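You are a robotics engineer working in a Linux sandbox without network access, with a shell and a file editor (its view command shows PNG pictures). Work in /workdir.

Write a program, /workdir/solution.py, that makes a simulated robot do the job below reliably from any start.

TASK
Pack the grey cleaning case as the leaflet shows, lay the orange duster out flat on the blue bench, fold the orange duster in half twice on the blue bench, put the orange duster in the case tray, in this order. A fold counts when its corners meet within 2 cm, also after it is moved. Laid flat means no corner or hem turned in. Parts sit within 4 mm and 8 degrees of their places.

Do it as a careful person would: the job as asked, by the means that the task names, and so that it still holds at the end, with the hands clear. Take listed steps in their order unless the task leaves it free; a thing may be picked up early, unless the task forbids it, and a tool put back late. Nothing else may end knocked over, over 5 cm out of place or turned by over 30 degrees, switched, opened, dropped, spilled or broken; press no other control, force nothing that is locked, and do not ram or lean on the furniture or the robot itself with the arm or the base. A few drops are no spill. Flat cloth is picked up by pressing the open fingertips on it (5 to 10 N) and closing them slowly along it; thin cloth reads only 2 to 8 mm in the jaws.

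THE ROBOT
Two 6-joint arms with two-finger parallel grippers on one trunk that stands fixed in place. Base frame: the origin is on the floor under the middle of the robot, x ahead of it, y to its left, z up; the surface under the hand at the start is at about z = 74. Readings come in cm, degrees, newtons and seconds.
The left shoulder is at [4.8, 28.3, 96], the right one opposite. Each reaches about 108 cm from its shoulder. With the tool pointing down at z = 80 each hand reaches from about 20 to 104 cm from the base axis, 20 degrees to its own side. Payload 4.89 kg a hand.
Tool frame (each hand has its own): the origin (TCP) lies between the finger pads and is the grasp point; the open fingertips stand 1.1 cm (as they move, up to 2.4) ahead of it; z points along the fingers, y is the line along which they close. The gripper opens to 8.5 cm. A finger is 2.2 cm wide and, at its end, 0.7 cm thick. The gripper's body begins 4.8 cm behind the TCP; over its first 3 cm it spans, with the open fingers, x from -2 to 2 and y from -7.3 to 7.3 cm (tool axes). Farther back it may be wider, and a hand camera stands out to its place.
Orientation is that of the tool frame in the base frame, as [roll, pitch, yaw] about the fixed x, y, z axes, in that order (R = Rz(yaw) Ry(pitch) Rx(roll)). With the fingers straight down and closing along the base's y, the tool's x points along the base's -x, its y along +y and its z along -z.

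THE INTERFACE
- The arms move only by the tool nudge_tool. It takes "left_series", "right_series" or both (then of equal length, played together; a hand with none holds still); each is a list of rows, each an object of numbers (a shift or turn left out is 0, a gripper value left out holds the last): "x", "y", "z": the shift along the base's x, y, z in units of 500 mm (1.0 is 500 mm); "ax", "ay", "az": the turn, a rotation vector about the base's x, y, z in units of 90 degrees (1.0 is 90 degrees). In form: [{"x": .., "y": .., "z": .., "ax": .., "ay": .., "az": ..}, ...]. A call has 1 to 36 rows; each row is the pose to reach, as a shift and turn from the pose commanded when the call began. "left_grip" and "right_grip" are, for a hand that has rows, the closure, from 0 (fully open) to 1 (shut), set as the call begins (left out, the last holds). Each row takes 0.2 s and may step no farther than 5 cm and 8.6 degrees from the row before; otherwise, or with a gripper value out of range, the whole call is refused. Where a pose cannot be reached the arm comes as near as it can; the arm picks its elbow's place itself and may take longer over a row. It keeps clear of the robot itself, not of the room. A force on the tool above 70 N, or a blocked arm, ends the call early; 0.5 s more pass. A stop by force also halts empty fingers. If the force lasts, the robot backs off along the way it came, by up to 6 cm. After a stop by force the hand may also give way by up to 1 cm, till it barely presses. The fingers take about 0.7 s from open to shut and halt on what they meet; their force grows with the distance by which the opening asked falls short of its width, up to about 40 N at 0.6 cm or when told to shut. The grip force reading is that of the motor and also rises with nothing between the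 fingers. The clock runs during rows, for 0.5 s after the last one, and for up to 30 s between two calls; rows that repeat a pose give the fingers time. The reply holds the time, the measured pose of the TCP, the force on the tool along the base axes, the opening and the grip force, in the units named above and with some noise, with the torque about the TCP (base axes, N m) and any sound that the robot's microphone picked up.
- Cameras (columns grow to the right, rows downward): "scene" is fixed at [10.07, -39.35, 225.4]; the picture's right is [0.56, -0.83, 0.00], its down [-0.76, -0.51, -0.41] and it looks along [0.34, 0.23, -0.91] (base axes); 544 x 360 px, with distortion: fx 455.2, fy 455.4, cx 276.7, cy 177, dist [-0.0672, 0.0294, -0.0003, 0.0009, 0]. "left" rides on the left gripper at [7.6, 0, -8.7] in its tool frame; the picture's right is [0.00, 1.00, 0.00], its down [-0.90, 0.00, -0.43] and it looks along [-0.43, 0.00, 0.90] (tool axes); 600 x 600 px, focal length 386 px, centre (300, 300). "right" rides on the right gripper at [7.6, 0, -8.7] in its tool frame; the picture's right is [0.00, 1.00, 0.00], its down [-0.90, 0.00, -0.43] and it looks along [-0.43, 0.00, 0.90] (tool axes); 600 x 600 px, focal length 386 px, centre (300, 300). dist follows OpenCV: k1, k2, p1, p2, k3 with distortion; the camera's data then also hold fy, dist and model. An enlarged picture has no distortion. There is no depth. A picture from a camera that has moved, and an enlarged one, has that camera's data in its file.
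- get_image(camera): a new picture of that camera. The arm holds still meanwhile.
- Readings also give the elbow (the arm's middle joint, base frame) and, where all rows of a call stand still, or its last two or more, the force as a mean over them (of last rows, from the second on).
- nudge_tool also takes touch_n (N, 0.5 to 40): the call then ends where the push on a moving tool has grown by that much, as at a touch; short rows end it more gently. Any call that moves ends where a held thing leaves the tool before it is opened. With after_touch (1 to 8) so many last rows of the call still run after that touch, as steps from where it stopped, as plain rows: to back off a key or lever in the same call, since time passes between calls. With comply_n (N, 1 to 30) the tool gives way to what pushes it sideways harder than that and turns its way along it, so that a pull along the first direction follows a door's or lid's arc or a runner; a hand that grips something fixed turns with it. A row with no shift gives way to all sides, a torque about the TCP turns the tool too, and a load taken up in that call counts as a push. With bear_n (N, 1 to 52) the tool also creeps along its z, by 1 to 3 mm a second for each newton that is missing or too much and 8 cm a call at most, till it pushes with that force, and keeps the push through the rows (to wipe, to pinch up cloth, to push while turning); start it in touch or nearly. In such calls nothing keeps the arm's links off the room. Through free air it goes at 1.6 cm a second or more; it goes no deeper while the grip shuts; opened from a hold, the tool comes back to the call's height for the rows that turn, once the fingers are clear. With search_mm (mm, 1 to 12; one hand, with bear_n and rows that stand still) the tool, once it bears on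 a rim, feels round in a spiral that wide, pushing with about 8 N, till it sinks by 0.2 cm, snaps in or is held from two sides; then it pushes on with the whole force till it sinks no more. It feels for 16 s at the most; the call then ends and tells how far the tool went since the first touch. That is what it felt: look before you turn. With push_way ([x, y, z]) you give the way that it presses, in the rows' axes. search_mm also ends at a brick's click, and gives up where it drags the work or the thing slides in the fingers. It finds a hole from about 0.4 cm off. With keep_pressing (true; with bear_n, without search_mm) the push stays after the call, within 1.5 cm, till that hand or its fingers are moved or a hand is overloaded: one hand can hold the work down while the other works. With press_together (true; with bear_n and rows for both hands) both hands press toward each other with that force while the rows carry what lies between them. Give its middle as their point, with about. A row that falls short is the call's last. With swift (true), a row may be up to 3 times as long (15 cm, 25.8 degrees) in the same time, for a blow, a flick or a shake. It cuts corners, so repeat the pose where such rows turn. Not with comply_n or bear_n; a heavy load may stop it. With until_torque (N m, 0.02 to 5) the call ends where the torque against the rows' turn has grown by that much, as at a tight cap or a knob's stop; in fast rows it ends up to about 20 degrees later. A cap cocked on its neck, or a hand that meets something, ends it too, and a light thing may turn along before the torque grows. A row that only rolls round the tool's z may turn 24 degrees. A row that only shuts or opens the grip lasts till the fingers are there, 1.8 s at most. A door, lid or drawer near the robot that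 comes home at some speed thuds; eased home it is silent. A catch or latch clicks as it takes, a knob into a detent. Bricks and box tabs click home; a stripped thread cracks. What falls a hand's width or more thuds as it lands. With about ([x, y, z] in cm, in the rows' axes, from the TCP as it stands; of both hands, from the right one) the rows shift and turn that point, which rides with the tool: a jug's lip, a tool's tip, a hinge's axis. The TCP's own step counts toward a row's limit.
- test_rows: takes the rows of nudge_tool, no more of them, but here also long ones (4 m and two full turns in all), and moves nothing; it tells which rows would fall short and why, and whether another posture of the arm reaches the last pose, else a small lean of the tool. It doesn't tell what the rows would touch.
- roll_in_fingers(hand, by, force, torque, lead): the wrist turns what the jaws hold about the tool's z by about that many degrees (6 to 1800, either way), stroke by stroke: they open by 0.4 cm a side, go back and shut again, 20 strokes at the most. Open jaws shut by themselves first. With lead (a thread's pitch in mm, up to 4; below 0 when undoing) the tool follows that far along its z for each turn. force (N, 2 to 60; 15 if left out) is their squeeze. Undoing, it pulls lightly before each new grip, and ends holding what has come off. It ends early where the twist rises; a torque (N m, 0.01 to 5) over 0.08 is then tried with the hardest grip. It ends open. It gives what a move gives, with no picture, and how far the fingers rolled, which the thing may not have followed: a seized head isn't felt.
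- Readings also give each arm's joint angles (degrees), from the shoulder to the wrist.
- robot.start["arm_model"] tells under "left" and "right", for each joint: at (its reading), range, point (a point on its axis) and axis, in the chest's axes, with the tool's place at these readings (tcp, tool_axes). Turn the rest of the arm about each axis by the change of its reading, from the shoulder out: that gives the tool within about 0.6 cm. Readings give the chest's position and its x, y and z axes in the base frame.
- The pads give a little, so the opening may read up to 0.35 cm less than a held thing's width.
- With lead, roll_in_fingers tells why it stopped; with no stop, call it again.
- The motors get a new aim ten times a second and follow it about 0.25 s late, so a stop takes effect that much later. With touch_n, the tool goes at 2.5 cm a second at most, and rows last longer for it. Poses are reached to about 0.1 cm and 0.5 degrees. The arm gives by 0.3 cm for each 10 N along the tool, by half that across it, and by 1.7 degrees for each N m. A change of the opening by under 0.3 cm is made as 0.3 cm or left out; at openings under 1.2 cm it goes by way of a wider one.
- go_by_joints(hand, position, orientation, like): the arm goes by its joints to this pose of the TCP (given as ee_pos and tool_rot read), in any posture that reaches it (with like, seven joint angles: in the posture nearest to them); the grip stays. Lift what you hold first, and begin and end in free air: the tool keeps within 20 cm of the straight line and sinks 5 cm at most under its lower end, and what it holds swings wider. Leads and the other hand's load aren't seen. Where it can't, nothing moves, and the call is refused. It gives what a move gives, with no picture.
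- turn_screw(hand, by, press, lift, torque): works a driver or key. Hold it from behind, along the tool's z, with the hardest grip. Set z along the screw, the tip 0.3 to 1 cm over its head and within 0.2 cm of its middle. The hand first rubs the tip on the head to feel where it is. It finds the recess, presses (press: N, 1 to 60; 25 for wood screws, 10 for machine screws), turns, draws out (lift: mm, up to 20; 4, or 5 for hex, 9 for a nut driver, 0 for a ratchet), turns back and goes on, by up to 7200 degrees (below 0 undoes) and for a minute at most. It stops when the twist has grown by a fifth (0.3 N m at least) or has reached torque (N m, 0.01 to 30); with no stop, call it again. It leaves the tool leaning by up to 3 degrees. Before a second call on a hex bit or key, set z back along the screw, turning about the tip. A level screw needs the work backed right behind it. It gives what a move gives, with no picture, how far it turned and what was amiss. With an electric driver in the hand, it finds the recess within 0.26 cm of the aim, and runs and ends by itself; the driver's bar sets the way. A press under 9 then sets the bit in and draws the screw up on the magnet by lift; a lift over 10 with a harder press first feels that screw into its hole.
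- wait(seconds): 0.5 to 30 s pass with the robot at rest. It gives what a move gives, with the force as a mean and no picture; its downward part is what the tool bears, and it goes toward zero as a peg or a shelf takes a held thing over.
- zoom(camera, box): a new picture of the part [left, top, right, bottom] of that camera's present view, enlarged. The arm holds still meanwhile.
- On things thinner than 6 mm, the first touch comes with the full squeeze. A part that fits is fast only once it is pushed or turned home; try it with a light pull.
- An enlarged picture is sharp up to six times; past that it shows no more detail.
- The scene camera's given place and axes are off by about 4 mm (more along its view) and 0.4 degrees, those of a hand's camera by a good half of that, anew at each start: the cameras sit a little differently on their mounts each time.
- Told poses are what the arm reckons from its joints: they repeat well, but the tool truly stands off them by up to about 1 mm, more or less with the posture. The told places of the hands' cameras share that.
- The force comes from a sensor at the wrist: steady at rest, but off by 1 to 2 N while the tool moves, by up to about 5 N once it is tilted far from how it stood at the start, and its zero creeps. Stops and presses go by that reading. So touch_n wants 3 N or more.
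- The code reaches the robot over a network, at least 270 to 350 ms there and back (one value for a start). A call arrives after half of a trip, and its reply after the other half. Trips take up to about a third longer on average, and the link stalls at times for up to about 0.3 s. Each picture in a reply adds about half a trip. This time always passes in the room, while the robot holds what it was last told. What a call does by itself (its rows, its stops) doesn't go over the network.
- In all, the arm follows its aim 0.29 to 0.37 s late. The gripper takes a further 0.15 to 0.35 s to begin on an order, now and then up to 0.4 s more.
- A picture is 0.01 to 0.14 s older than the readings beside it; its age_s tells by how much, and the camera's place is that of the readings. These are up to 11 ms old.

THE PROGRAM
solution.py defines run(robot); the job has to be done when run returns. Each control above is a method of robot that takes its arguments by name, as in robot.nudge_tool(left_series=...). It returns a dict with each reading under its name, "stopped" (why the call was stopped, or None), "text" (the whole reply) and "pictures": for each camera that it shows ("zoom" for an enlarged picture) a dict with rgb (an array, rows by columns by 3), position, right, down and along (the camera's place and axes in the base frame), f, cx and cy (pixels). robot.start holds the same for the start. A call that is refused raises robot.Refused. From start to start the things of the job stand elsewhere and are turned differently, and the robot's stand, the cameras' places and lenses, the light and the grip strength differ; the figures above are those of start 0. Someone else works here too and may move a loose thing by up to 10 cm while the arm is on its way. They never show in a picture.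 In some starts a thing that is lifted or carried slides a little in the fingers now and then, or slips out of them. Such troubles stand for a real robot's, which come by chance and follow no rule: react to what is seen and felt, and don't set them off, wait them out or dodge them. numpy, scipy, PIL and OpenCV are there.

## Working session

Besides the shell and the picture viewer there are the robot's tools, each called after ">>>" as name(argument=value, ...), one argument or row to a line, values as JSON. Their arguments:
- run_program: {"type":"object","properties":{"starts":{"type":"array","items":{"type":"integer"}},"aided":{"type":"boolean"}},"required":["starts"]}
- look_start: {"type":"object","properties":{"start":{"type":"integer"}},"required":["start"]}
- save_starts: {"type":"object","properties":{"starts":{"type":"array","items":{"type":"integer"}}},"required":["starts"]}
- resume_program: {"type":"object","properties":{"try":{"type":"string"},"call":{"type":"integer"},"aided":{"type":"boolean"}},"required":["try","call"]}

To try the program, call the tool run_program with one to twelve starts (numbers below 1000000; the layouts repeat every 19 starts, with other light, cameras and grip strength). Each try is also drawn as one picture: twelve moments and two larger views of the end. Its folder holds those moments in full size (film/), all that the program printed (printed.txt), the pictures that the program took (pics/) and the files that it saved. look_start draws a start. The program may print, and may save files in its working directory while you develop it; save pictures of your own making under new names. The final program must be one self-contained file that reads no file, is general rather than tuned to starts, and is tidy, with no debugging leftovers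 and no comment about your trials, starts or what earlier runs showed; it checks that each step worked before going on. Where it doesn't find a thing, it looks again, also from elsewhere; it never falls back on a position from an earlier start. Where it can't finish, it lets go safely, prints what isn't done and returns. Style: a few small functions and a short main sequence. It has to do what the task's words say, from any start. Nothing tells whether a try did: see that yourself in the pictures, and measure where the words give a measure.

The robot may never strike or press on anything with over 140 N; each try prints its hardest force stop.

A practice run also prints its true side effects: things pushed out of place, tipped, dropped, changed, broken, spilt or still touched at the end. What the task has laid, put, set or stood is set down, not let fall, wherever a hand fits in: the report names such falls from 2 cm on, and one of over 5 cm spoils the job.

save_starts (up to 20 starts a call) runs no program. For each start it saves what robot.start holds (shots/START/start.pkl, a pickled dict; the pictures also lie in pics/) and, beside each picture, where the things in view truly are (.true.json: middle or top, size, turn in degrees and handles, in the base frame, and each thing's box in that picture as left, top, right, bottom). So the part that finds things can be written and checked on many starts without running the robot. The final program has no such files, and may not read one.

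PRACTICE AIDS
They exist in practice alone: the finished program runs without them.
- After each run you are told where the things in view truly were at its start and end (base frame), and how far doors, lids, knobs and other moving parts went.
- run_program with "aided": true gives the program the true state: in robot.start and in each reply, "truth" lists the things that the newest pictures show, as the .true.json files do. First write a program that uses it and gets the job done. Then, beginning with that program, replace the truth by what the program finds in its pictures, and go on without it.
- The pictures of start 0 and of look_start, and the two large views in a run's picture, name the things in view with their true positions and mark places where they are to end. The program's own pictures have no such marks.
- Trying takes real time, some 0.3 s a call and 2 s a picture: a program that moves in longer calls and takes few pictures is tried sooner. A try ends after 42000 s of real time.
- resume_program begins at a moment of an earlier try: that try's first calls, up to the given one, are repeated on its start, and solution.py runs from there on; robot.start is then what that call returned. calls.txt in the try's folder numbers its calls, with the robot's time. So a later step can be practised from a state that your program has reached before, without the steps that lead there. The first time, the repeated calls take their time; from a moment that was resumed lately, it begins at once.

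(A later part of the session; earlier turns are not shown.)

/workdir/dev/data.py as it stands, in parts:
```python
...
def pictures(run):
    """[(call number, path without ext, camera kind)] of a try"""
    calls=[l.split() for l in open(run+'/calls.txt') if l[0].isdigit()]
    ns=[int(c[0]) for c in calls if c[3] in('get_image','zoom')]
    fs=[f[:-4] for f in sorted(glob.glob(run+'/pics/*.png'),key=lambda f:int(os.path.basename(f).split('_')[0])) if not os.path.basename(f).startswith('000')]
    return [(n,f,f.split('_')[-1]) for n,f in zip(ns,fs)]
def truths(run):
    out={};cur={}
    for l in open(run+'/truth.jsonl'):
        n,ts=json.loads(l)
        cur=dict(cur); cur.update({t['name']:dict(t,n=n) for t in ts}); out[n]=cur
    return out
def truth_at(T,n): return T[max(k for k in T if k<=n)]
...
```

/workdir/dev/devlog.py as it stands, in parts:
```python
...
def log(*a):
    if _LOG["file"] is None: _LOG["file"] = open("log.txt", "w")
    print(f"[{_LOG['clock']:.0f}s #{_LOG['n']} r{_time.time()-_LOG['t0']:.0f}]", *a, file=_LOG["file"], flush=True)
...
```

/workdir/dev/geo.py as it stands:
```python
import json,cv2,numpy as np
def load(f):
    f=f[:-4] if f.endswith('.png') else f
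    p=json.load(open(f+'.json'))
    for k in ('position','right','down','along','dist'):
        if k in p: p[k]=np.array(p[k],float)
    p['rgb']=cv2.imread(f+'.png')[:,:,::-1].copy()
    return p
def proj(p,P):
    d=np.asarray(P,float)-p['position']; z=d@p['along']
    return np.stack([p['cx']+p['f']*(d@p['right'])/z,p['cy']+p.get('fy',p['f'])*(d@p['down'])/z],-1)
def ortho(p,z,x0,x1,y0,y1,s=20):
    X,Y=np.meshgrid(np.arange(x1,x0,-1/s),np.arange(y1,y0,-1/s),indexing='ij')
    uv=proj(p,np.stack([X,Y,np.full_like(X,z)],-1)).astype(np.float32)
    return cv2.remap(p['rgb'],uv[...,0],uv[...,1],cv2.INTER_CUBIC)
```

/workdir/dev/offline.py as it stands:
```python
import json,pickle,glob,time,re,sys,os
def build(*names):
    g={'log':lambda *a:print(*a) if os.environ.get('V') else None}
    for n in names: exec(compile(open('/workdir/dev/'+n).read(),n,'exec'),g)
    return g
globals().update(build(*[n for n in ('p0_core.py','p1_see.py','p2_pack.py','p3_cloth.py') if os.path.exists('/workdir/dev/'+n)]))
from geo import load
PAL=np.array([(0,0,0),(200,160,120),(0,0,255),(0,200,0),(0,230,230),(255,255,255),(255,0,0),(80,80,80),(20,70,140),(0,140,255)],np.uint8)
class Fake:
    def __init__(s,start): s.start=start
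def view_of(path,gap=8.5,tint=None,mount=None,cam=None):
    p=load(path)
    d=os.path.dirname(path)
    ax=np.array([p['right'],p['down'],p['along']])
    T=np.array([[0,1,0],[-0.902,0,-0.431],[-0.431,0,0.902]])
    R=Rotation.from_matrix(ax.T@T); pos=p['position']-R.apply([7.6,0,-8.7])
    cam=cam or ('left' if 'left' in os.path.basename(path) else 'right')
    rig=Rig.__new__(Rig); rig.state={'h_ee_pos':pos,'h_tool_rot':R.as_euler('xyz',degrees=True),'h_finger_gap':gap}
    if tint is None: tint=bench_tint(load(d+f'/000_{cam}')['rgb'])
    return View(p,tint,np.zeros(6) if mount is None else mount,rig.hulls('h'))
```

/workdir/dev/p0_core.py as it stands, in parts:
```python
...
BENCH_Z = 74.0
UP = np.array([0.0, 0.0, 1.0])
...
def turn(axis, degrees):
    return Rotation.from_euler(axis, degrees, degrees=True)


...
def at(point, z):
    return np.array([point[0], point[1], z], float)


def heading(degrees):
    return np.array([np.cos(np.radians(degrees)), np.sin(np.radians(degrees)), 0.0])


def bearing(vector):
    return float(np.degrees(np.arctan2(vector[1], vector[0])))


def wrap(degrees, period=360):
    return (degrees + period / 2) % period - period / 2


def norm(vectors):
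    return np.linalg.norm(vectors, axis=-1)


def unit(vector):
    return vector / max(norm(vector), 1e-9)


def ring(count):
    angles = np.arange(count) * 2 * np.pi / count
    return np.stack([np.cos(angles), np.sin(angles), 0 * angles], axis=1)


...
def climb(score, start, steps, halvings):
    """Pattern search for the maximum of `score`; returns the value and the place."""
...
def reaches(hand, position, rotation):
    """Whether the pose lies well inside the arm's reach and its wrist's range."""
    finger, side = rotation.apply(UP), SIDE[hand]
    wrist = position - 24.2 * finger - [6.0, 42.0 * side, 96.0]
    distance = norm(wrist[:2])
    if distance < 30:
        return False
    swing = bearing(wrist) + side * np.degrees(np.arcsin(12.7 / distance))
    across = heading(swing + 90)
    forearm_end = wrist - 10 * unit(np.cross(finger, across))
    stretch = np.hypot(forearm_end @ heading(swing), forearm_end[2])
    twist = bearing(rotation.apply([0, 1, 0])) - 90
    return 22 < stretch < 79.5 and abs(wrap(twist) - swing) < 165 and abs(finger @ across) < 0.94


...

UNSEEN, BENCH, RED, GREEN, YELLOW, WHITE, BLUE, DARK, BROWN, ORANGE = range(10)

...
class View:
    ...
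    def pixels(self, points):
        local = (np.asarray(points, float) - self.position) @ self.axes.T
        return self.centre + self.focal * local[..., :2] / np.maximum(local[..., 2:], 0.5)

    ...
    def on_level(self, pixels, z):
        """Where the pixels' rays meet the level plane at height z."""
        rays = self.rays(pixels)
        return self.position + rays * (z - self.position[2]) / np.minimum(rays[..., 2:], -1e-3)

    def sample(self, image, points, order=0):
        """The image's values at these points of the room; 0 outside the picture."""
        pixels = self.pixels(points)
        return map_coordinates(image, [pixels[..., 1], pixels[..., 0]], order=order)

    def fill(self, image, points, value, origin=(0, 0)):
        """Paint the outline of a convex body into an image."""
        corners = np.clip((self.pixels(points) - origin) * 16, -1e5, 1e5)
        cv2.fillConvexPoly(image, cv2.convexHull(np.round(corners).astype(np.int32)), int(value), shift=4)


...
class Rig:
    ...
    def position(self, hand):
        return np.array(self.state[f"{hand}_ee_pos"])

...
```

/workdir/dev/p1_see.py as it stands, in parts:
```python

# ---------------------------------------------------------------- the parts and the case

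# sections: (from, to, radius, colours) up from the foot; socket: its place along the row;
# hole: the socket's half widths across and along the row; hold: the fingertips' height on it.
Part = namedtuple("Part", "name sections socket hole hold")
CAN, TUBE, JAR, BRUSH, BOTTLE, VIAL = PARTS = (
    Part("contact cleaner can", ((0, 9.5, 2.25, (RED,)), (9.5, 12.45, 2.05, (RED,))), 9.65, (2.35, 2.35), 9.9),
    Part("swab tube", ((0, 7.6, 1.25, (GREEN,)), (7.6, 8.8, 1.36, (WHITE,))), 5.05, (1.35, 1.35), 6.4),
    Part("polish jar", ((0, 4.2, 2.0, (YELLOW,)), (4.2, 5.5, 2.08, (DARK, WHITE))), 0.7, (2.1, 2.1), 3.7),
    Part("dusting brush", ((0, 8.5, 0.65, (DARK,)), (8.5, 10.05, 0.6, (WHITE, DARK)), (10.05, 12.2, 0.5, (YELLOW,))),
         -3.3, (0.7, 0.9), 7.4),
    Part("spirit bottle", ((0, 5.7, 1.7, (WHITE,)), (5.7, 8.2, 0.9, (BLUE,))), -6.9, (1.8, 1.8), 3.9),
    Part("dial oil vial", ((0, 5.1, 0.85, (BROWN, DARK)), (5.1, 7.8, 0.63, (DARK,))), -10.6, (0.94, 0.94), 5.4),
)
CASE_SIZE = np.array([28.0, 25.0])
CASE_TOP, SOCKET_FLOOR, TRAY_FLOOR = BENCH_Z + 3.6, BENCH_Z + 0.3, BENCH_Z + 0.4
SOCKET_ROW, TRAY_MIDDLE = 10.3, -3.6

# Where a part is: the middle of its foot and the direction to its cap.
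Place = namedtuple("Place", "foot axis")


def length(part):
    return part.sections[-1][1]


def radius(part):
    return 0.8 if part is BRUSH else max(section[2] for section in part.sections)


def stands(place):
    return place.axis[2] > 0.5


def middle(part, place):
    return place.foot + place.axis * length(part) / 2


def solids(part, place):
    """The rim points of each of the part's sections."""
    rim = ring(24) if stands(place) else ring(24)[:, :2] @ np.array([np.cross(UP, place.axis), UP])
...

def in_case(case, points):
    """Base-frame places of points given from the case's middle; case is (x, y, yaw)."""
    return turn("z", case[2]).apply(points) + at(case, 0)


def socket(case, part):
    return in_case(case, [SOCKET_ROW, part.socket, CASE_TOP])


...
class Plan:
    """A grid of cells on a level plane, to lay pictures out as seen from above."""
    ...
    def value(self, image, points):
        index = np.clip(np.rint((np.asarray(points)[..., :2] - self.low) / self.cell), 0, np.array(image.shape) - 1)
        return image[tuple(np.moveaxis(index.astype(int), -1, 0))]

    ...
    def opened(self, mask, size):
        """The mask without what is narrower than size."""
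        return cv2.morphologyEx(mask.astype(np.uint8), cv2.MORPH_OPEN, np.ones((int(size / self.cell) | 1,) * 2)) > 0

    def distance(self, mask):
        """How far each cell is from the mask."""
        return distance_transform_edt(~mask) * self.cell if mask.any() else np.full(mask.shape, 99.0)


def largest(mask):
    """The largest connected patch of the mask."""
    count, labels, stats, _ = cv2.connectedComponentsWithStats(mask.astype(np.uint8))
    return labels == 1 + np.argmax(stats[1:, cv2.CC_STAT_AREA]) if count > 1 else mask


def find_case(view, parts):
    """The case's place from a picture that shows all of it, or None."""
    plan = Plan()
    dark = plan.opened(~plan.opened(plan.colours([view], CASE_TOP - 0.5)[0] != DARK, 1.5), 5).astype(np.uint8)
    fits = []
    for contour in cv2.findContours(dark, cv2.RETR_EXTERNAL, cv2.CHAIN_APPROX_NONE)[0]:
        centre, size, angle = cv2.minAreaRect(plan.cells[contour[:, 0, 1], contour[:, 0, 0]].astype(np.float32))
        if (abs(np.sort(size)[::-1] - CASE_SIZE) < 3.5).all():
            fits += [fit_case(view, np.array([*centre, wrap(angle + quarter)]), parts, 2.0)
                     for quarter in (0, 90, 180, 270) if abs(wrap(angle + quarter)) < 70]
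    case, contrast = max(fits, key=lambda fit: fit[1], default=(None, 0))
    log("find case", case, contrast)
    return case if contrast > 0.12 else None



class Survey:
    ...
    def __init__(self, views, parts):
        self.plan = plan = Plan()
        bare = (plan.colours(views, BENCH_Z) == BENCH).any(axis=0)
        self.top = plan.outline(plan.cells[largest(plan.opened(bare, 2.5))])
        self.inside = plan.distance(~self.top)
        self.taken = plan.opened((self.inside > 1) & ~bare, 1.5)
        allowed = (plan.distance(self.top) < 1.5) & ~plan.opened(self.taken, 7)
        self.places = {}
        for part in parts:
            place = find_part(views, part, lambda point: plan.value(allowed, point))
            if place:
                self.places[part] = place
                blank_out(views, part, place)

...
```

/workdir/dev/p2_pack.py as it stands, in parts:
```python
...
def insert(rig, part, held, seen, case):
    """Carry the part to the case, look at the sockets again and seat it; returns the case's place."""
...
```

View /workdir/view/a.png

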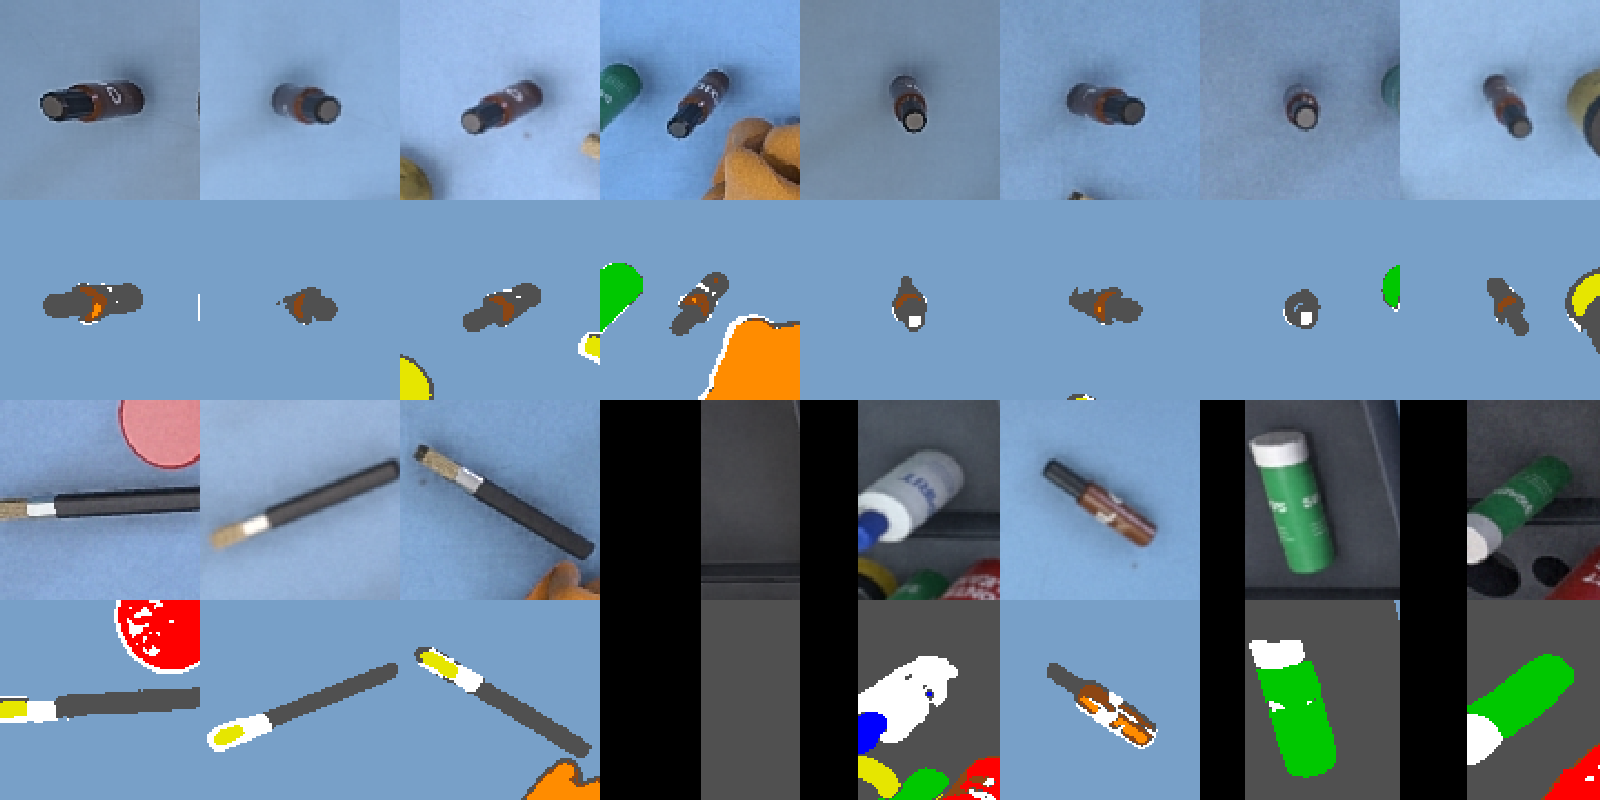

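```bash
cd /workdir && python3 - <<'E'
s=open('dev/p0_core.py').read()
s=s.replace("BLUE, DARK, BROWN, ORANGE = range(10)","BLUE, DARK, BROWN, ORANGE, GREY = range(11)")
s=s.replace('''def ring(count):''','''def swing(start, end):
    """The shortest rotation that takes one direction to another."""
    return Rotation.align_vectors([end], [start])[0]


def ring(count):''')
s=s.replace('''    if distance < 30:
        return False
    swing = bearing(wrist) + side * np.degrees(np.arcsin(12.7 / distance))
    across = heading(swing + 90)''','''    if distance < 24:
        return False
    shoulder = bearing(wrist) + side * np.degrees(np.arcsin(12.7 / distance))
    across = heading(shoulder + 90)''').replace("forearm_end @ heading(swing)","forearm_end @ heading(shoulder)").replace("22 < stretch < 79.5 and abs(wrap(twist) - swing)","16 < stretch < 79.5 and abs(wrap(twist) - shoulder)")
s=s.replace('''    def sample(self''','''    def ground(self, z):
        """Where each pixel's ray meets the level plane at height z."""
        return self.on_level(np.moveaxis(np.indices(self.colours.shape)[::-1], 0, -1), z)

    def sample(self''')
open('dev/p0_core.py','w').write(s)

s=open('dev/p1_see.py').read()
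a=s.index('def in_case'); b=s.index('def find_case')
mid=s[a:b]
head='''
# ---------------------------------------------------------------- the parts and the case

# sections: (from, to, radius, colours) up from the foot; mark: its telling colour and that colour's height;
# socket: its place along the row; hole: the socket's half widths; hold: the fingertips' height on it.
Part = namedtuple("Part", "name sections mark socket hole hold")
CAN, TUBE, JAR, BRUSH, BOTTLE, VIAL = PARTS = (
    Part("contact cleaner can", ((0, 9.5, 2.25, (RED,)), (9.5, 12.45, 2.05, (RED,))),
         (RED, 8.0), 9.65, (2.35, 2.35), 7.5),
    Part("swab tube", ((0, 7.6, 1.25, (GREEN,)), (7.6, 8.8, 1.36, (WHITE,))),
         (GREEN, 3.8), 5.05, (1.35, 1.35), 6.2),
    Part("polish jar", ((0, 4.2, 2.0, (YELLOW,)), (4.2, 5.5, 2.08, (DARK, WHITE))),
         (YELLOW, 2.1), 0.7, (2.1, 2.1), 3.5),
    Part("dusting brush", ((0, 8.5, 0.65, (DARK,)), (8.5, 10.05, 0.6, (WHITE, DARK)), (10.05, 12.2, 0.5, (YELLOW,))),
         (YELLOW, 11.1), -3.3, (0.7, 0.9), 7.0),
    Part("spirit bottle", ((0, 5.7, 1.7, (WHITE,)), (5.7, 8.2, 0.9, (BLUE,))),
         (BLUE, 7.3), -6.9, (1.8, 1.8), 3.7),
    Part("dial oil vial", ((0, 5.1, 0.85, (BROWN, DARK, ORANGE)), (5.1, 7.8, 0.63, (DARK,))),
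         (BROWN, 4.2), -10.6, (0.94, 0.94), 3.6),
)
CASE_SIZE, TRAY_SIZE = np.array([28.0, 25.0]), np.array([20.0, 24.2])
CASE_TOP, SOCKET_FLOOR, TRAY_FLOOR = BENCH_Z + 3.6, BENCH_Z + 0.55, BENCH_Z + 0.4
SOCKET_ROW, TRAY_MIDDLE = 10.3, -3.6

# Where a part is: the middle of its foot and the direction to its cap.
Place = namedtuple("Place", "foot axis")


def length(part):
    return part.sections[-1][1]


def radius(part):
    return 0.8 if part is BRUSH else max(section[2] for section in part.sections)


def stands(place):
    return place.axis[2] > 0.7


def middle(part, place):
    return place.foot + place.axis * length(part) / 2


def solids(part, place, extra=0.0):
    """The rim points of each of the part's sections."""
    first = unit(np.cross(place.axis, [0.1, 0.2, 0.3]))
    rim = ring(24)[:, :2] @ np.array([first, np.cross(place.axis, first)])
    return [np.concatenate([place.foot + level * place.axis + (size + extra) * rim
                            for level in (low - extra, high + extra)]) for low, high, size, _ in part.sections]


def colour_worth(colours):
    """What each colour counts where a section of these colours should show."""
    worth = np.zeros(GREY + 1)
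    worth[[BENCH, GREY]] = -1, 0.4 if DARK in colours else -1
    worth[list(colours)] = 1
    return worth


def likeness(view, part, place):
    """How well the picture shows the part there (up to 1), and how much of it is in view."""
    bodies = solids(part, place)
    outline = view.pixels(np.concatenate(bodies))
    halo = max(int(0.35 * view.focal / norm(view.position - place.foot)), 4)
    low = np.maximum(outline.min(axis=0) - halo - 1, 0).astype(int)
    high = np.minimum(outline.max(axis=0) + halo + 2, view.colours.shape[::-1]).astype(int)
    if (high - low < 3).any():
        return 0.0, 0.0
    seen = view.colours[low[1]:high[1], low[0]:high[0]]
    drawn = np.zeros_like(seen)
    level = (view.position - place.foot) @ place.axis
    for index in np.argsort([-abs(level - (section[0] + section[1]) / 2) for section in part.sections]):
        view.fill(drawn, bodies[index], index + 2, low)
    drawn[(cv2.dilate(drawn, np.ones((2 * halo + 1,) * 2, np.uint8)) > 0) & (drawn == 0)] = 1
    counts = np.bincount((drawn * 11 + seen).ravel(), minlength=55).reshape(5, 11)[1:len(bodies) + 2]
    counts[:, UNSEEN] = 0
    areas = counts.sum(axis=1) + 1e-6
    right = np.array([row @ colour_worth(section[3]) for row, section in zip(counts[1:], part.sections)])
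    weights = areas[1:] ** 0.5
    alone = (counts[0, [BENCH, GREY]].sum() + 0.6 * counts[0, ORANGE]) / areas[0]
    score = (right / areas[1:]) @ weights / weights.sum() * (0.15 + 0.85 * alone)
    return score, min(areas[1:].sum() / cv2.contourArea(cv2.convexHull(outline.astype(np.float32))), 1.0)


def joint_likeness(views, part, place):
    scores, shares = np.transpose([likeness(view, part, place) for view in views])
    return scores @ shares / max(shares.sum(), 0.7)


def fit_part(views, part, place, halvings, free=False):
    """Move a guessed place over the bench, or `free` in space, till it fits best; returns score and place."""
    centre = middle(part, place)

    def placed(values):
        axis = Rotation.from_rotvec(values[3:], degrees=True).apply(place.axis)
        return Place(centre + values[:3] - axis * length(part) / 2, axis)

    steps = [0.6, 0.6, 0.6 * free, 8 * free, 8 * free, 0 if stands(place) else 6]
    best, values = climb(lambda trial: joint_likeness(views, part, placed(trial)), np.zeros(6), steps, halvings)
    return best, placed(values)


def guesses(view, part, floor):
    """Standing and lying places for the part on this floor, from patches of its telling colour."""
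    colour, level = part.mark
    blur = 0.3 * radius(part) * view.focal / (view.position[2] - floor)
    patch = cv2.GaussianBlur((view.colours == colour).astype(np.float32), (0, 0), blur) > 0.25
    for pixel in cv2.connectedComponentsWithStats(patch.astype(np.uint8))[3][1:]:
        for height in (level - 1.5, level, level + 1.5):
            yield Place(at(view.on_level(pixel, floor + height), floor), UP)
        for axis in ring(24):
            yield Place(view.on_level(pixel, floor + radius(part)) - axis * level, axis)


def find_part(views, part, allowed, free=False):
    """The part's best fit (score, place) in these pictures; `allowed` tells where its middle may be."""
    places = [place for view, floor in product(views, (BENCH_Z, CASE_TOP)[:1 + free])
              for place in guesses(view, part, floor) if allowed(middle(part, place))]
    places.sort(key=lambda place: -joint_likeness(views, part, place))
    tried = [place for place in places if stands(place)][:3] + [place for place in places if not stands(place)][:3]
    fits = [fit_part(views, part, place, 3, free) for place in tried]
    score, place = max(fits, key=lambda fit: fit[0], default=(0, None))
    log(f"find {part.name} {score:.2f}", place and np.round([*middle(part, place), *place.axis], 1))
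    return score, place


def blank_out(view, part, place):
    """Hide a known part, so that it is not taken for another."""
    for body in solids(part, place, 0.3):
        view.fill(view.colours, body, UNSEEN)


'''
mid=mid.replace('''def socket(case, part):
    return in_case(case, [SOCKET_ROW, part.socket, CASE_TOP])
''','''def over_case(case, points, size=CASE_SIZE, centre=0.0):
    """Whether the points lie over the case, or over another rectangle of it."""
    local = (np.asarray(points)[..., :2] - case[:2]) @ turn("z", case[2]).as_matrix()[:2, :2]
    return (abs(local - [centre, 0]) < size / 2).all(axis=-1)


def seat(case, part):
    """The part's place in its socket."""
    return Place(in_case(case, [SOCKET_ROW, part.socket, SOCKET_FLOOR]), UP)
''')
tail='''def find_case(view):
    """The case's rough place from a picture that shows all of it, or None."""
    plan = Plan(cell=0.4)
    colours = plan.colours([view], CASE_TOP - 0.5)[0]
    offsets = Plan((-18, -18), (18.2, 18.2), plan.cell).cells
    fits = []
    for yaw in range(-40, 41, 2):
        inside, around = (over_case(np.array([0, 0, yaw]), offsets, CASE_SIZE + extra) for extra in (0, 3))
        dark, bare = (cv2.filter2D((colours == colour).astype(np.float32), -1, zone / zone.sum())
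                      for colour, zone in ((DARK, inside), (BENCH, around & ~inside)))
        fits.append(((dark * bare).max(), *plan.cells.reshape(-1, 2)[np.argmax(dark * bare)], yaw))
    log("find case", np.round(max(fits), 2))
    return np.array(max(fits)[1:]) if max(fits)[0] > 0.35 else None


def mark_case(view, case):
    """Tell the case's plain grey from the darker things on it."""
    plain = (view.colours == DARK) & over_case(case, view.ground(CASE_TOP - 1), CASE_SIZE + 1)
    if plain.any():
        view.colours[plain & (view.grey > 0.68 * np.median(view.grey[plain]))] = GREY


class Survey:
    """The bench top, the loose parts on it and the room around them, from pictures taken high up."""

    def __init__(self, views, case, parts):
        self.plan, self.case = plan, _ = Plan(), case
        bare = (plan.colours(views, BENCH_Z) == BENCH).any(axis=0)
        top = plan.outline(plan.cells[largest(plan.opened(bare, 2.5))])
        self.inside = plan.distance(~top) - plan.distance(top)
        tray = over_case(case, plan.cells, TRAY_SIZE, TRAY_MIDDLE)
        self.taken = plan.opened((self.inside > 1) & ~bare, 1.5) & ~tray | over_case(case, plan.cells) & ~tray
        self.places = {part: seat(case, part) for part in PARTS if part not in parts}
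        for view in views:
            self.tidy(view, None)
        for part in parts:
            score, place = find_part(views, part, lambda point: plan.value(self.inside, point) > -1.5)
            if score > 0.3:
                self.places[part] = place
                for view in views:
                    blank_out(view, part, place)

    def tidy(self, view, wanted):
        """Hide in a picture the room beyond the bench and the known parts other than the wanted one."""
        beyond = self.plan.value(self.inside, view.ground(BENCH_Z)) < 0.8
        view.colours[beyond & np.isin(view.colours, (DARK, BROWN, WHITE, ORANGE))] = UNSEEN
        mark_case(view, self.case)
        for part in self.places.keys() - {wanted}:
            blank_out(view, part, self.places[part])
        return view

    def footprint(self, part):
        return self.plan.outline(np.concatenate(solids(part, self.places[part])))

    def room(self, part):
        """How far each cell is from the things on the bench other than this part."""
        taken = self.taken & ((self.plan.distance(self.footprint(part)) > 1.5) | over_case(self.case, self.plan.cells))
        for other in self.places.keys() - {part}:
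            taken |= self.footprint(other)
        return self.plan.distance(taken)
'''
tail=tail.replace("self.plan, self.case = plan, _ = Plan(), case\n","self.plan = plan = Plan()\n        self.case = case\n")
open('dev/p1_see.py','w').write(head+mid+tail)
E
sed -i 's/(0,140,255)\],np.uint8/(0,140,255),(150,150,150)],np.uint8/' dev/offline.py
cat > /tmp/t4.py <<'E'
import sys; sys.path.insert(0,'/workdir/dev')
import offline
from offline import *; from data import *
G=Survey.__init__.__globals__
for i in map(int,sys.argv[2:]):
    run=f'/workdir/runs/{sys.argv[1]}_start{i}'; T=truths(run); P=pictures(run)
    pairs=[(a,b) for a,b in zip(P,P[1:]) if a[2]=='left' and b[2]=='right' and b[0]==a[0]+1]
    pairs=[(a,b) for a,b in pairs if abs(load(a[1])['position'][2]-124.7)<1 and abs(load(b[1])['position'][2]-124.7)<1]
    if not pairs: print(i,find_case(view_of(P[0][1]))); continue
    done=set()
    for a,b in pairs:
        t=truth_at(T,b[0]); c=t['grey cleaning case']; case=np.array([*c['centre'][:2],c['yaw']+90])
        parts=[p for p in PARTS if norm(np.array(t[p.name]['centre'])-middle(p,seat(case,p)))>1]
        key=(len(parts),tuple(np.round(load(a[1])['position']/4)))
        if key in done or len(done)>5: continue
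        done.add(key)
        L=[]; G['log']=lambda *x:L.append(x)
        t0=time.time(); vs=[view_of(a[1]),view_of(b[1])]; cs=find_case(vs[1]); L.clear()
        s=Survey(vs,case,parts)
        out=[]
        for p,l in zip(parts,L):
            sc=float(l[0].split()[-1]); e=norm((l[1][:3]-t[p.name]['centre'])[:2]) if l[1] is not None else -1
            ok=0<=e<1 and (l[1][5]>0.5)==(t[p.name]['tilt']<45)
            out.append(f"{p.name.split()[-1][:3]} {sc:.2f}"+('' if ok else f'!!{e:.0f}'))
        print(i,b[0],' '.join(out),'| case',None if cs is None else np.round(cs-case,1),f'{time.time()-t0:.1f}s')
E
python3 /tmp/t4.py 005 1 2 3 4 5 6 7 8 9 10 11
```

```text
1 13 can 0.59 tub 0.70 jar 0.61 bru 0.63 bot 0.59 via 0.48!!28 | case [-0.1  4.   0. ] 1.2s
1 29 tub 0.69 jar 0.61 bru 0.59 bot 0.58 via 0.53!!35 | case [-0.5  5.2  0. ] 1.1s
1 45 jar 0.61 bru 0.62 bot 0.60 via 0.53!!35 | case [-0.5  4.8  0. ] 1.0s
1 62 bru 0.62 bot 0.60 via 0.53!!34 | case [-0.3  4.2  2. ] 0.9s
1 87 bot 0.51 via 0.53!!36 | case [-0.3  5.   2. ] 0.8s
1 104 via 0.53!!35 | case [-0.4  5.2  1. ] 0.7s
2 13 can 0.57 tub 0.88 jar 0.64 bru 0.61 bot 0.43 via 0.55!!29 | case [-0.1  4.   0. ] 1.2s
2 29 tub 0.88 jar 0.63 bru 0.58 bot 0.41 via 0.56!!29 | case [-0.5  4.8  0. ] 1.1s
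2 57 jar 0.63 bru 0.58 bot 0.40 via 0.57!!29 | case [-0.5  4.8  0. ] 1.1s
2 73 bru 0.55 bot 0.41 via 0.56!!29 | case [-0.5  5.2  0. ] 0.9s
2 80 bru 0.52 bot 0.54 via 0.45!!27 | case [ 1.5  1.2 -8. ] 0.9s
2 105 bot 0.41 via 0.56!!29 | case [-0.5  4.8  0. ] 0.8s
3 13 can 0.61 tub 0.62 jar 0.53 bru 0.52 bot 0.62 via 0.59!!21 | case [-0.3  4.2  0. ] 1.3s
3 29 tub 0.63 jar 0.52 bru 0.47 bot 0.63 via 0.56!!21 | case [-0.3  4.2  0. ] 1.1s
3 45 jar 0.55 bru 0.50 bot 0.63 via 0.64!!21 | case [-0.3  3.8  0. ] 1.0s
3 56 jar 0.57 bru 0.55 bot 0.57 via 0.52!!19 | case [ 0.9  0.6 -4. ] 1.0s
3 67 jar 0.65 bru 0.51 bot 0.50 via 0.60!!22 | case None 1.0s
3 93 bru 0.49 bot 0.64 via 0.43!!21 | case [-0.3  4.   1. ] 0.9s
4 [ 52.8 -29.    0. ]
5 13 can 0.73 tub 0.82 jar 0.69 bru 0.53 bot 0.50 via 0.46!!9 | case [-0.1  4.8  0. ] 1.3s
5 41 tub 0.83 jar 0.67 bru 0.57 bot 0.50 via 0.46!!11 | case [-0.1  4.4  0. ] 1.2s
5 57 jar 0.68 bru 0.52 bot 0.52 via 0.45!!6 | case [-0.1  4.8  0. ] 1.1s
5 68 jar 0.58 bru 0.68 bot 0.45 via 0.54!!7 | case [ 1.9  0.4 -6. ] 1.1s
5 85 bru 0.58 bot 0.49 via 0.45!!6 | case [-0.2  4.8  0. ] 0.9s
5 110 bot 0.50 via 0.44!!10 | case [-0.2  4.9  0. ] 0.8s
6 13 can 0.59 tub 0.66 jar -0.42!!19 bru 0.45 bot 0.41 via 0.68!!45 | case [0.1 5.  0. ] 1.2s
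6 41 tub 0.67 jar -0.42!!19 bru 0.44 bot 0.42 via 0.43!!41 | case [-0.3  5.4  0. ] 1.2s
6 51 tub 0.63 jar 0.72 bru 0.51 bot 0.49 via 0.51!!31 | case [ 2.1  1.  -6. ] 1.1s
6 67 jar -0.43!!19 bru 0.43 bot 0.42 via 0.45!!41 | case [-0.3  5.4  0. ] 1.1s
6 95 bru 0.46 bot 0.41 via 0.44!!41 | case [-0.3  5.   0. ] 1.0s
6 110 bru 0.63 bot 0.49 via 0.50!!29 | case [ 2.1  1.  -6. ] 0.9s
7 13 can 0.77 tub 0.60 jar 0.70 bru 0.53 bot 0.27 via 0.51!!17 | case [-0.3  4.2  0. ] 1.2s
7 29 tub 0.59 jar 0.70 bru 0.52 bot 0.26 via 0.53!!17 | case [0.1 4.2 0. ] 1.1s
7 45 jar 0.70 bru 0.52 bot 0.26 via 0.53!!33 | case [0.1 4.6 0. ] 1.0s
7 73 bru 0.52 bot 0.24 via 0.53!!17 | case [-0.3  5.   0. ] 0.9s
7 80 bru 0.58 bot 0.26 via 0.56!!17 | case [ 0.9  0.6 -2. ] 1.0s
7 105 bot 0.24 via 0.43!!27 | case [-0.3  5.4  0. ] 0.8s
8 13 can 0.59 tub 0.55 jar 0.34!!55 bru 0.47 bot 0.72 via 0.43!!32 | case [0.1 4.4 0. ] 1.3s
8 24 can 0.50 tub 0.57 jar 0.75 bru 0.68 bot 0.62 via 0.52!!35 | case [ 0.9  0.8 -2. ] 1.4s
8 40 tub 0.56 jar 0.33!!55 bru 0.48 bot 0.71 via 0.43!!32 | case [0.1 4.4 0. ] 1.3s
8 54 tub 0.11!!26 jar 0.77 bru 0.68 bot 0.63 via 0.53!!30 | case [ 0.9  0.8 -2. ] 1.1s
8 57 tub 0.00!!-1 jar 0.62 bru 0.45 bot 0.59 via 0.50!!31 | case None 1.0s
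8 60 tub 0.35!!1 jar 0.03 bru 0.40 bot 0.70 via 0.44 | case None 1.1s
9 13 can 0.67 tub 0.86 jar 0.71 bru 0.52 bot 0.47 via 0.45!!31 | case [-0.3  4.4  0. ] 1.3s
9 18 can 0.74 tub 0.90 jar 0.65 bru 0.56 bot 0.42 via 0.52!!35 | case [ 0.5  0.8 -2. ] 1.2s
9 23 can 0.68 tub 0.85 jar 0.66 bru 0.58 bot 0.44 via 0.60!!37 | case None 1.2s
9 28 can 0.04!!80 tub 0.80 jar 0.71 bru 0.22!!57 bot 0.00!!-1 via 0.35!!33 | case None 1.0s
10 13 can 0.63 tub 0.84 jar 0.62 bru 0.53 bot 0.61 via 0.45!!25 | case [0.3 4.4 0. ] 1.2s
10 24 can 0.66 tub 0.86 jar 0.64 bru 0.45 bot 0.70 via 0.45!!37 | case [ 1.1  0.8 -2. ] 1.2s
10 52 tub 0.83 jar 0.61 bru 0.53 bot 0.62 via 0.51!!39 | case [-0.1  4.8  0. ] 1.2s
10 68 jar 0.61 bru 0.53 bot 0.60 via 0.44!!25 | case [-0.1  4.8  0. ] 1.1s
10 84 bru 0.53 bot 0.60 via 0.54 | case [-0.1  5.2  0. ] 0.9s
10 91 bru 0.48 bot 0.71 via 0.52!!26 | case [ 1.1  1.2 -4. ] 1.0s
11 13 can 0.56 tub 0.59 jar 0.53 bru 0.29 bot 0.77 via 0.45!!45 | case [-0.1  5.   0. ] 1.4s
11 24 can 0.65 tub 0.55 jar 0.57 bru 0.15!!54 bot 0.65 via 0.52!!32 | case [ 0.7  0.6 -4. ] 1.4s
11 40 tub 0.59 jar 0.53 bru 0.29 bot 0.74 via 0.49!!46 | case [-0.1  4.2  0. ] 1.2s
11 54 tub 0.77 jar 0.57 bru 0.15!!54 bot 0.65 via 0.51!!31 | case [ 1.9  0.6 -6. ] 1.3s
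11 57 tub 0.15!!3 jar 0.53 bru 0.32 bot 0.58 via 0.64!!33 | case None 1.1s
11 60 tub 0.07!!26 jar -0.41!!14 bru 0.15!!54 bot 0.82 via 0.42!!41 | case None 1.2s
```

```bash
cd /workdir && cat > /tmp/t5.py <<'E'
import sys; sys.path.insert(0,'/workdir/dev')
from offline import *; from data import *
ims=[]
for arg in sys.argv[1:]:
    r,i,n=arg.split(':'); n=int(n); run=f'/workdir/runs/{r}_start{i}'; t=truth_at(truths(run),n); c=t['grey cleaning case']; case=np.array([*c['centre'][:2],c['yaw']+90])
    parts=[p for p in PARTS if norm(np.array(t[p.name]['centre'])-middle(p,seat(case,p)))>1]
    vs=[view_of(pic(run,n-1)),view_of(pic(run,n))]; raw=deepcopy(vs); s=Survey(vs,case,parts)
    row=[]
    for v in raw:
        pl=s.places; s.places={}; s.tidy(v,None); s.places=pl
        im=PAL[v.colours].copy()
        for p,place in s.places.items():
            cv2.polylines(im,[cv2.convexHull(v.pixels(np.concatenate(solids(p,place))).astype(np.int32))],True,(255,0,255) if p is VIAL else (0,0,0),1)
        row.append(im[:400])
    ims.append(np.hstack(row))
cv2.imwrite('/workdir/view/a.png',np.vstack(ims))
E
python3 /tmp/t5.py 005:1:13 005:6:13 005:11:24
```

```text
(no output)
```

View /workdir/view/a.png

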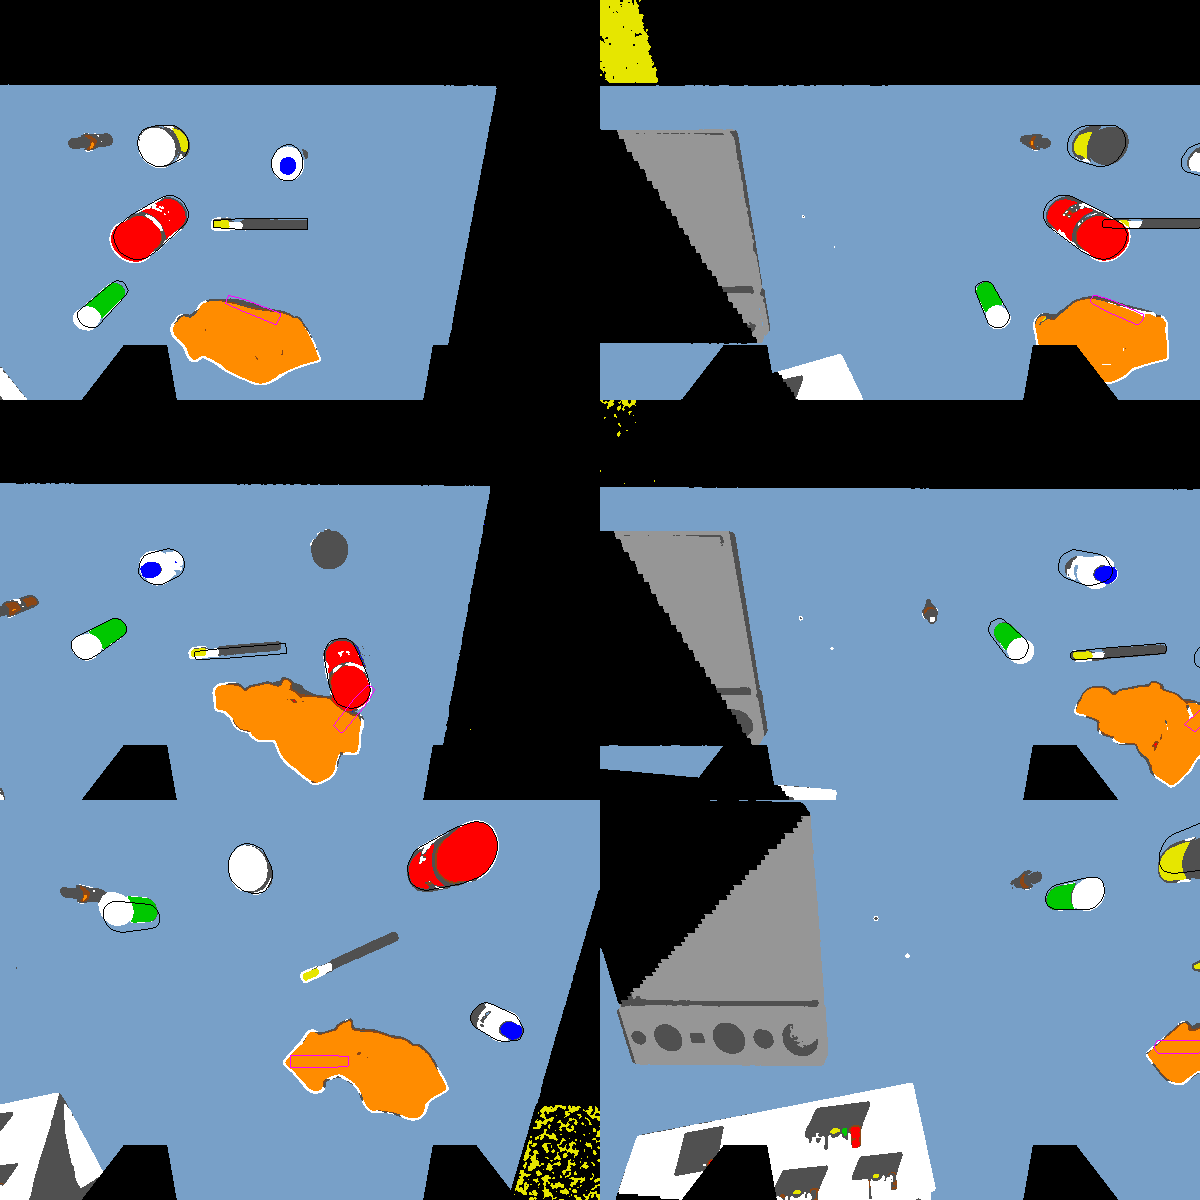

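```bash
cd /workdir && python3 - <<'E'
s=open('dev/p1_see.py').read()
a=s.index('def guesses'); b=s.index('def blank_out')
s=s[:a]+'''def guesses(view, part, floor):
    """For each patch of the part's telling colour, a list of standing places and one of lying places."""
    colour, level = part.mark
    blur = 0.3 * radius(part) * view.focal / (view.position[2] - floor)
    patch = cv2.GaussianBlur((view.colours == colour).astype(np.float32), (0, 0), blur) > 0.25
    for pixel in cv2.connectedComponentsWithStats(patch.astype(np.uint8))[3][1:]:
        yield [Place(at(view.on_level(pixel, floor + level + more), floor), UP) for more in (-1.5, 0, 1.5)]
        yield [Place(view.on_level(pixel, floor + radius(part)) - axis * level, axis) for axis in ring(36)]


def find_part(views, part, allowed, free=False):
    """The part's best fit (score, place) in these pictures; `allowed` tells where its middle may be."""
    fits = []
    for view, floor in product(views, (BENCH_Z, CASE_TOP)[:1 + free]):
        groups = [[place for place in group if allowed(middle(part, place))] for group in guesses(view, part, floor)]
        for group in list(filter(None, groups))[:24]:
            fits.append(fit_part(views, part, max(group, key=lambda place: likeness(view, part, place)[0]), 1))
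    fits = [fit_part(views, part, place, 3, free) for _, place in sorted(fits, key=lambda fit: -fit[0])[:4]]
    score, place = max(fits, key=lambda fit: fit[0], default=(0, None))
    log(f"find {part.name} {score:.2f}", place and np.round([*middle(part, place), *place.axis], 1))
    return score, place


'''+s[b:]
s=s.replace("(counts[0, [BENCH, GREY]].sum() + 0.6 * counts[0, ORANGE]) / areas[0]","counts[0, [BENCH, GREY]].sum() / areas[0]")
s=s.replace('''        top = plan.outline(plan.cells[largest(plan.opened(bare, 2.5))])
''','''        top = plan.outline(plan.cells[largest(plan.opened(bare, 2.5)) | over_case(case, plan.cells, CASE_SIZE + 6)])
''')
s=s.replace('''        """Hide in a picture the room beyond the bench and the known parts other than the wanted one."""
''','''        """Hide in a picture the room beyond the bench, the duster and the known parts but the wanted one."""
''').replace('''        mark_case(view, self.case)
''','''        brush = np.ones((int(view.focal / (view.position[2] - BENCH_Z)) * 2 + 1,) * 2, np.uint8)
        duster = cv2.dilate(cv2.erode((view.colours == ORANGE).astype(np.uint8), brush), brush, iterations=4)
        view.colours[(duster > 0) & np.isin(view.colours, (ORANGE, BROWN))] = BENCH
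        mark_case(view, self.case)
''').replace("brush = np","kernel = np").replace("np.uint8), brush), brush,","np.uint8), kernel), kernel,")
open('dev/p1_see.py','w').write(s)
E
python3 /tmp/t4.py 005 1 2 3 5 6 7 8 9 10 11 | cut -d'|' -f1 | awk '{printf "%s ; ", $0} NR%2==0{print ""}'
```

```text
1 13 can 0.58 tub 0.69 jar 0.61 bru 0.62 bot 0.59 via 0.36  ; 1 29 tub 0.69 jar 0.60 bru 0.59 bot 0.56 via 0.35  ; 
1 45 jar 0.60 bru 0.62 bot 0.57 via 0.35  ; 1 62 bru 0.62 bot 0.58 via 0.32  ; 
1 87 bot 0.50 via 0.36  ; 1 104 via 0.37  ; 
2 13 can 0.57 tub 0.87 jar 0.63 bru 0.61 bot 0.43 via 0.29  ; 2 29 tub 0.87 jar 0.63 bru 0.58 bot 0.41 via 0.30  ; 
2 57 jar 0.63 bru 0.58 bot 0.40 via 0.27  ; 2 73 bru 0.55 bot 0.40 via 0.32  ; 
2 80 bru 0.52 bot 0.53 via 0.41  ; 2 105 bot 0.40 via 0.29  ; 
3 13 can 0.61 tub 0.62 jar 0.53 bru 0.52 bot 0.60 via 0.38  ; 3 29 tub 0.62 jar 0.52 bru 0.47 bot 0.61 via 0.38  ; 
3 45 jar 0.55 bru 0.50 bot 0.61 via 0.40  ; 3 56 jar 0.57 bru 0.56 bot 0.57 via 0.31  ; 
3 67 jar 0.64 bru 0.51 bot 0.50 via 0.28  ; 3 93 bru 0.49 bot 0.62 via 0.39  ; 
5 13 can 0.72 tub 0.82 jar 0.69 bru 0.53 bot 0.50 via 0.00!!-1  ; 5 41 tub 0.83 jar 0.67 bru 0.57 bot 0.50 via 0.00!!-1  ; 
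5 57 jar 0.68 bru 0.52 bot 0.52 via 0.00!!-1  ; 5 68 jar 0.58 bru 0.67 bot 0.45 via 0.21!!47  ; 
5 85 bru 0.58 bot 0.49 via 0.00!!-1  ; 5 110 bot 0.50 via 0.00!!-1  ; 
6 13 can 0.62 tub 0.66 jar -0.42!!19 bru 0.45 bot 0.41 via 0.29  ; 6 41 tub 0.67 jar -0.43!!19 bru 0.44 bot 0.42 via 0.32  ; 
6 51 tub 0.59 jar 0.71 bru 0.51 bot 0.48 via 0.26  ; 6 67 jar -0.43!!19 bru 0.43 bot 0.41 via 0.30  ; 
6 95 bru 0.46 bot 0.41 via 0.25  ; 6 110 bru 0.62 bot 0.49 via 0.26  ; 
7 13 can 0.77 tub 0.60 jar 0.69 bru 0.54 bot 0.27 via 0.30  ; 7 29 tub 0.58 jar 0.70 bru 0.53 bot 0.26 via 0.29  ; 
7 45 jar 0.69 bru 0.53 bot 0.26 via 0.32  ; 7 73 bru 0.53 bot 0.24 via 0.30  ; 
7 80 bru 0.59 bot 0.26 via 0.29  ; 7 105 bot 0.24 via 0.31  ; 
8 13 can 0.59 tub 0.55 jar 0.34!!55 bru 0.47 bot 0.72 via 0.24!!10  ; 8 24 can 0.50 tub 0.57 jar 0.75 bru 0.66 bot 0.62 via 0.26  ; 
8 40 tub 0.55 jar 0.34!!55 bru 0.48 bot 0.71 via 0.25!!37  ; 8 54 tub 0.76 jar 0.76 bru 0.67 bot 0.62 via 0.23  ; 
8 57 tub 0.67 jar 0.62 bru 0.45 bot 0.59 via 0.33  ; 8 60 tub 0.25 jar 0.03 bru 0.40 bot 0.70 via 0.41  ; 
9 13 can 0.66 tub 0.86 jar 0.71 bru 0.51 bot 0.47 via 0.44  ; 9 18 can 0.74 tub 0.90 jar 0.65 bru 0.56 bot 0.41 via 0.39  ; 
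9 23 can 0.68 tub 0.85 jar 0.65 bru 0.57 bot 0.43 via 0.28  ; 9 28 can 0.01!!89 tub 0.78 jar 0.70 bru 0.25!!60 bot 0.00!!-1 via 0.25!!44  ; 
10 13 can 0.62 tub 0.84 jar 0.62 bru 0.54 bot 0.60 via 0.26  ; 10 24 can 0.66 tub 0.86 jar 0.64 bru 0.50 bot 0.69 via 0.33  ; 
10 52 tub 0.83 jar 0.61 bru 0.55 bot 0.62 via 0.28  ; 10 68 jar 0.61 bru 0.55 bot 0.60 via 0.24  ; 
10 84 bru 0.54 bot 0.60 via 0.54  ; 10 91 bru 0.48 bot 0.70 via 0.51  ; 
11 13 can 0.56 tub 0.59 jar 0.53 bru 0.28 bot 0.77 via 0.24!!35  ; 11 24 can 0.65 tub 0.54 jar 0.56 bru 0.63 bot 0.63 via 0.22!!52  ; 
11 40 tub 0.59 jar 0.53 bru 0.28 bot 0.73 via 0.24!!35  ; 11 54 tub 0.77 jar 0.57 bru 0.59 bot 0.63 via 0.20!!35  ; 
11 57 tub 0.61 jar 0.53 bru 0.31 bot 0.58 via 0.31  ; 11 60 tub 0.07!!26 jar -0.41!!14 bru 0.15!!54 bot 0.82 via 0.21!!34  ; 
```

```bash
cd /workdir && python3 - <<'E'
s=open('dev/p1_see.py').read()
s=s.replace('''    fits = [fit_part(views, part, place, 3, free) for _, place in sorted(fits, key=lambda fit: -fit[0])[:4]]
    score, place = max(fits, key=lambda fit: fit[0], default=(0, None))
''','''    places = [fit_part(views, part, place, 3, free)[1] for _, place in sorted(fits, key=lambda fit: -fit[0])[:4]]
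    score, place = max(((best_likeness(views, part, place), place) for place in places),
                       key=lambda fit: fit[0], default=(0, None))
''')
s=s.replace('''def fit_part(''','''def best_likeness(views, part, place):
    """The joint likeness, allowing each camera to be off by a few millimetres."""
    shifts = [Place(place.foot + [x, y, 0], place.axis) for x, y in product((-0.3, -0.15, 0, 0.15, 0.3), repeat=2)]
    scores, shares = np.transpose([max(likeness(view, part, shifted) for shifted in shifts) for view in views])
    return scores @ shares / max(shares.sum(), 0.7)


def fit_part(''')
s=s.replace("iterations=4","iterations=2").replace("= -1, 0.4 if DARK in colours else -1","= -0.4, 0.2 if DARK in colours else -0.6")
s=s.replace('''    drawn[(cv2.dilate(drawn, np.ones((2 * halo + 1,) * 2, np.uint8)) > 0) & (drawn == 0)] = 1
''','''    fringe, around = (cv2.dilate(drawn, np.ones((2 * size + 1,) * 2, np.uint8)) > 0 for size in (1, halo))
    drawn[around & ~fringe] = 1
''').replace("view.focal / norm(view.position - place.foot)), 4)","view.focal / norm(view.position - place.foot)), 5)")
open('dev/p1_see.py','w').write(s)
E
python3 /tmp/t4.py 005 1 2 3 5 6 7 8 9 10 11 > /tmp/o.txt; python3 - <<'E'
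import re,collections
good=collections.defaultdict(list); bad=collections.defaultdict(list)
for l in open('/tmp/o.txt'):
    for n,s,b in re.findall(r'(can|tub|jar|bru|bot|via) (-?[\d.]+)(!!-?\d+)?',l): (bad if b else good)[n].append((float(s),*l.split()[:2]))
for n in good: print(n,len(good[n]),'lowest true',[x[0] for x in sorted(good[n])[:8]],'false',sorted(bad[n])[::-1][:6])
E
tail -2 /tmp/o.txt
```

```text
can 15 lowest true [0.64, 0.65, 0.69, 0.69, 0.71, 0.71, 0.72, 0.72] false [(0.02, '9', '28')]
tub 31 lowest true [0.26, 0.71, 0.73, 0.73, 0.75, 0.75, 0.79, 0.8] false [(0.07, '11', '60')]
jar 36 lowest true [0.03, 0.65, 0.65, 0.66, 0.68, 0.7, 0.7, 0.7] false [(0.42, '8', '40'), (0.41, '8', '13'), (-0.05, '6', '67'), (-0.05, '6', '41'), (-0.05, '6', '13'), (-0.07, '11', '60')]
bru 52 lowest true [0.52, 0.64, 0.65, 0.66, 0.66, 0.67, 0.67, 0.67] false [(0.29, '9', '28')]
bot 56 lowest true [0.53, 0.54, 0.55, 0.55, 0.56, 0.56, 0.58, 0.59] false [(0.0, '9', '28')]
via 54 lowest true [0.47, 0.48, 0.49, 0.49, 0.49, 0.49, 0.5, 0.5] false [(0.29, '9', '28'), (0.27, '8', '40'), (0.27, '8', '13'), (0.24, '11', '60')]
11 57 tub 0.73 jar 0.73 bru 0.72 bot 0.76 via 0.51 | case None 1.5s
11 60 tub 0.07!!25 jar -0.07!!13 bru 0.52 bot 0.87 via 0.24!!35 | case None 1.4s
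```

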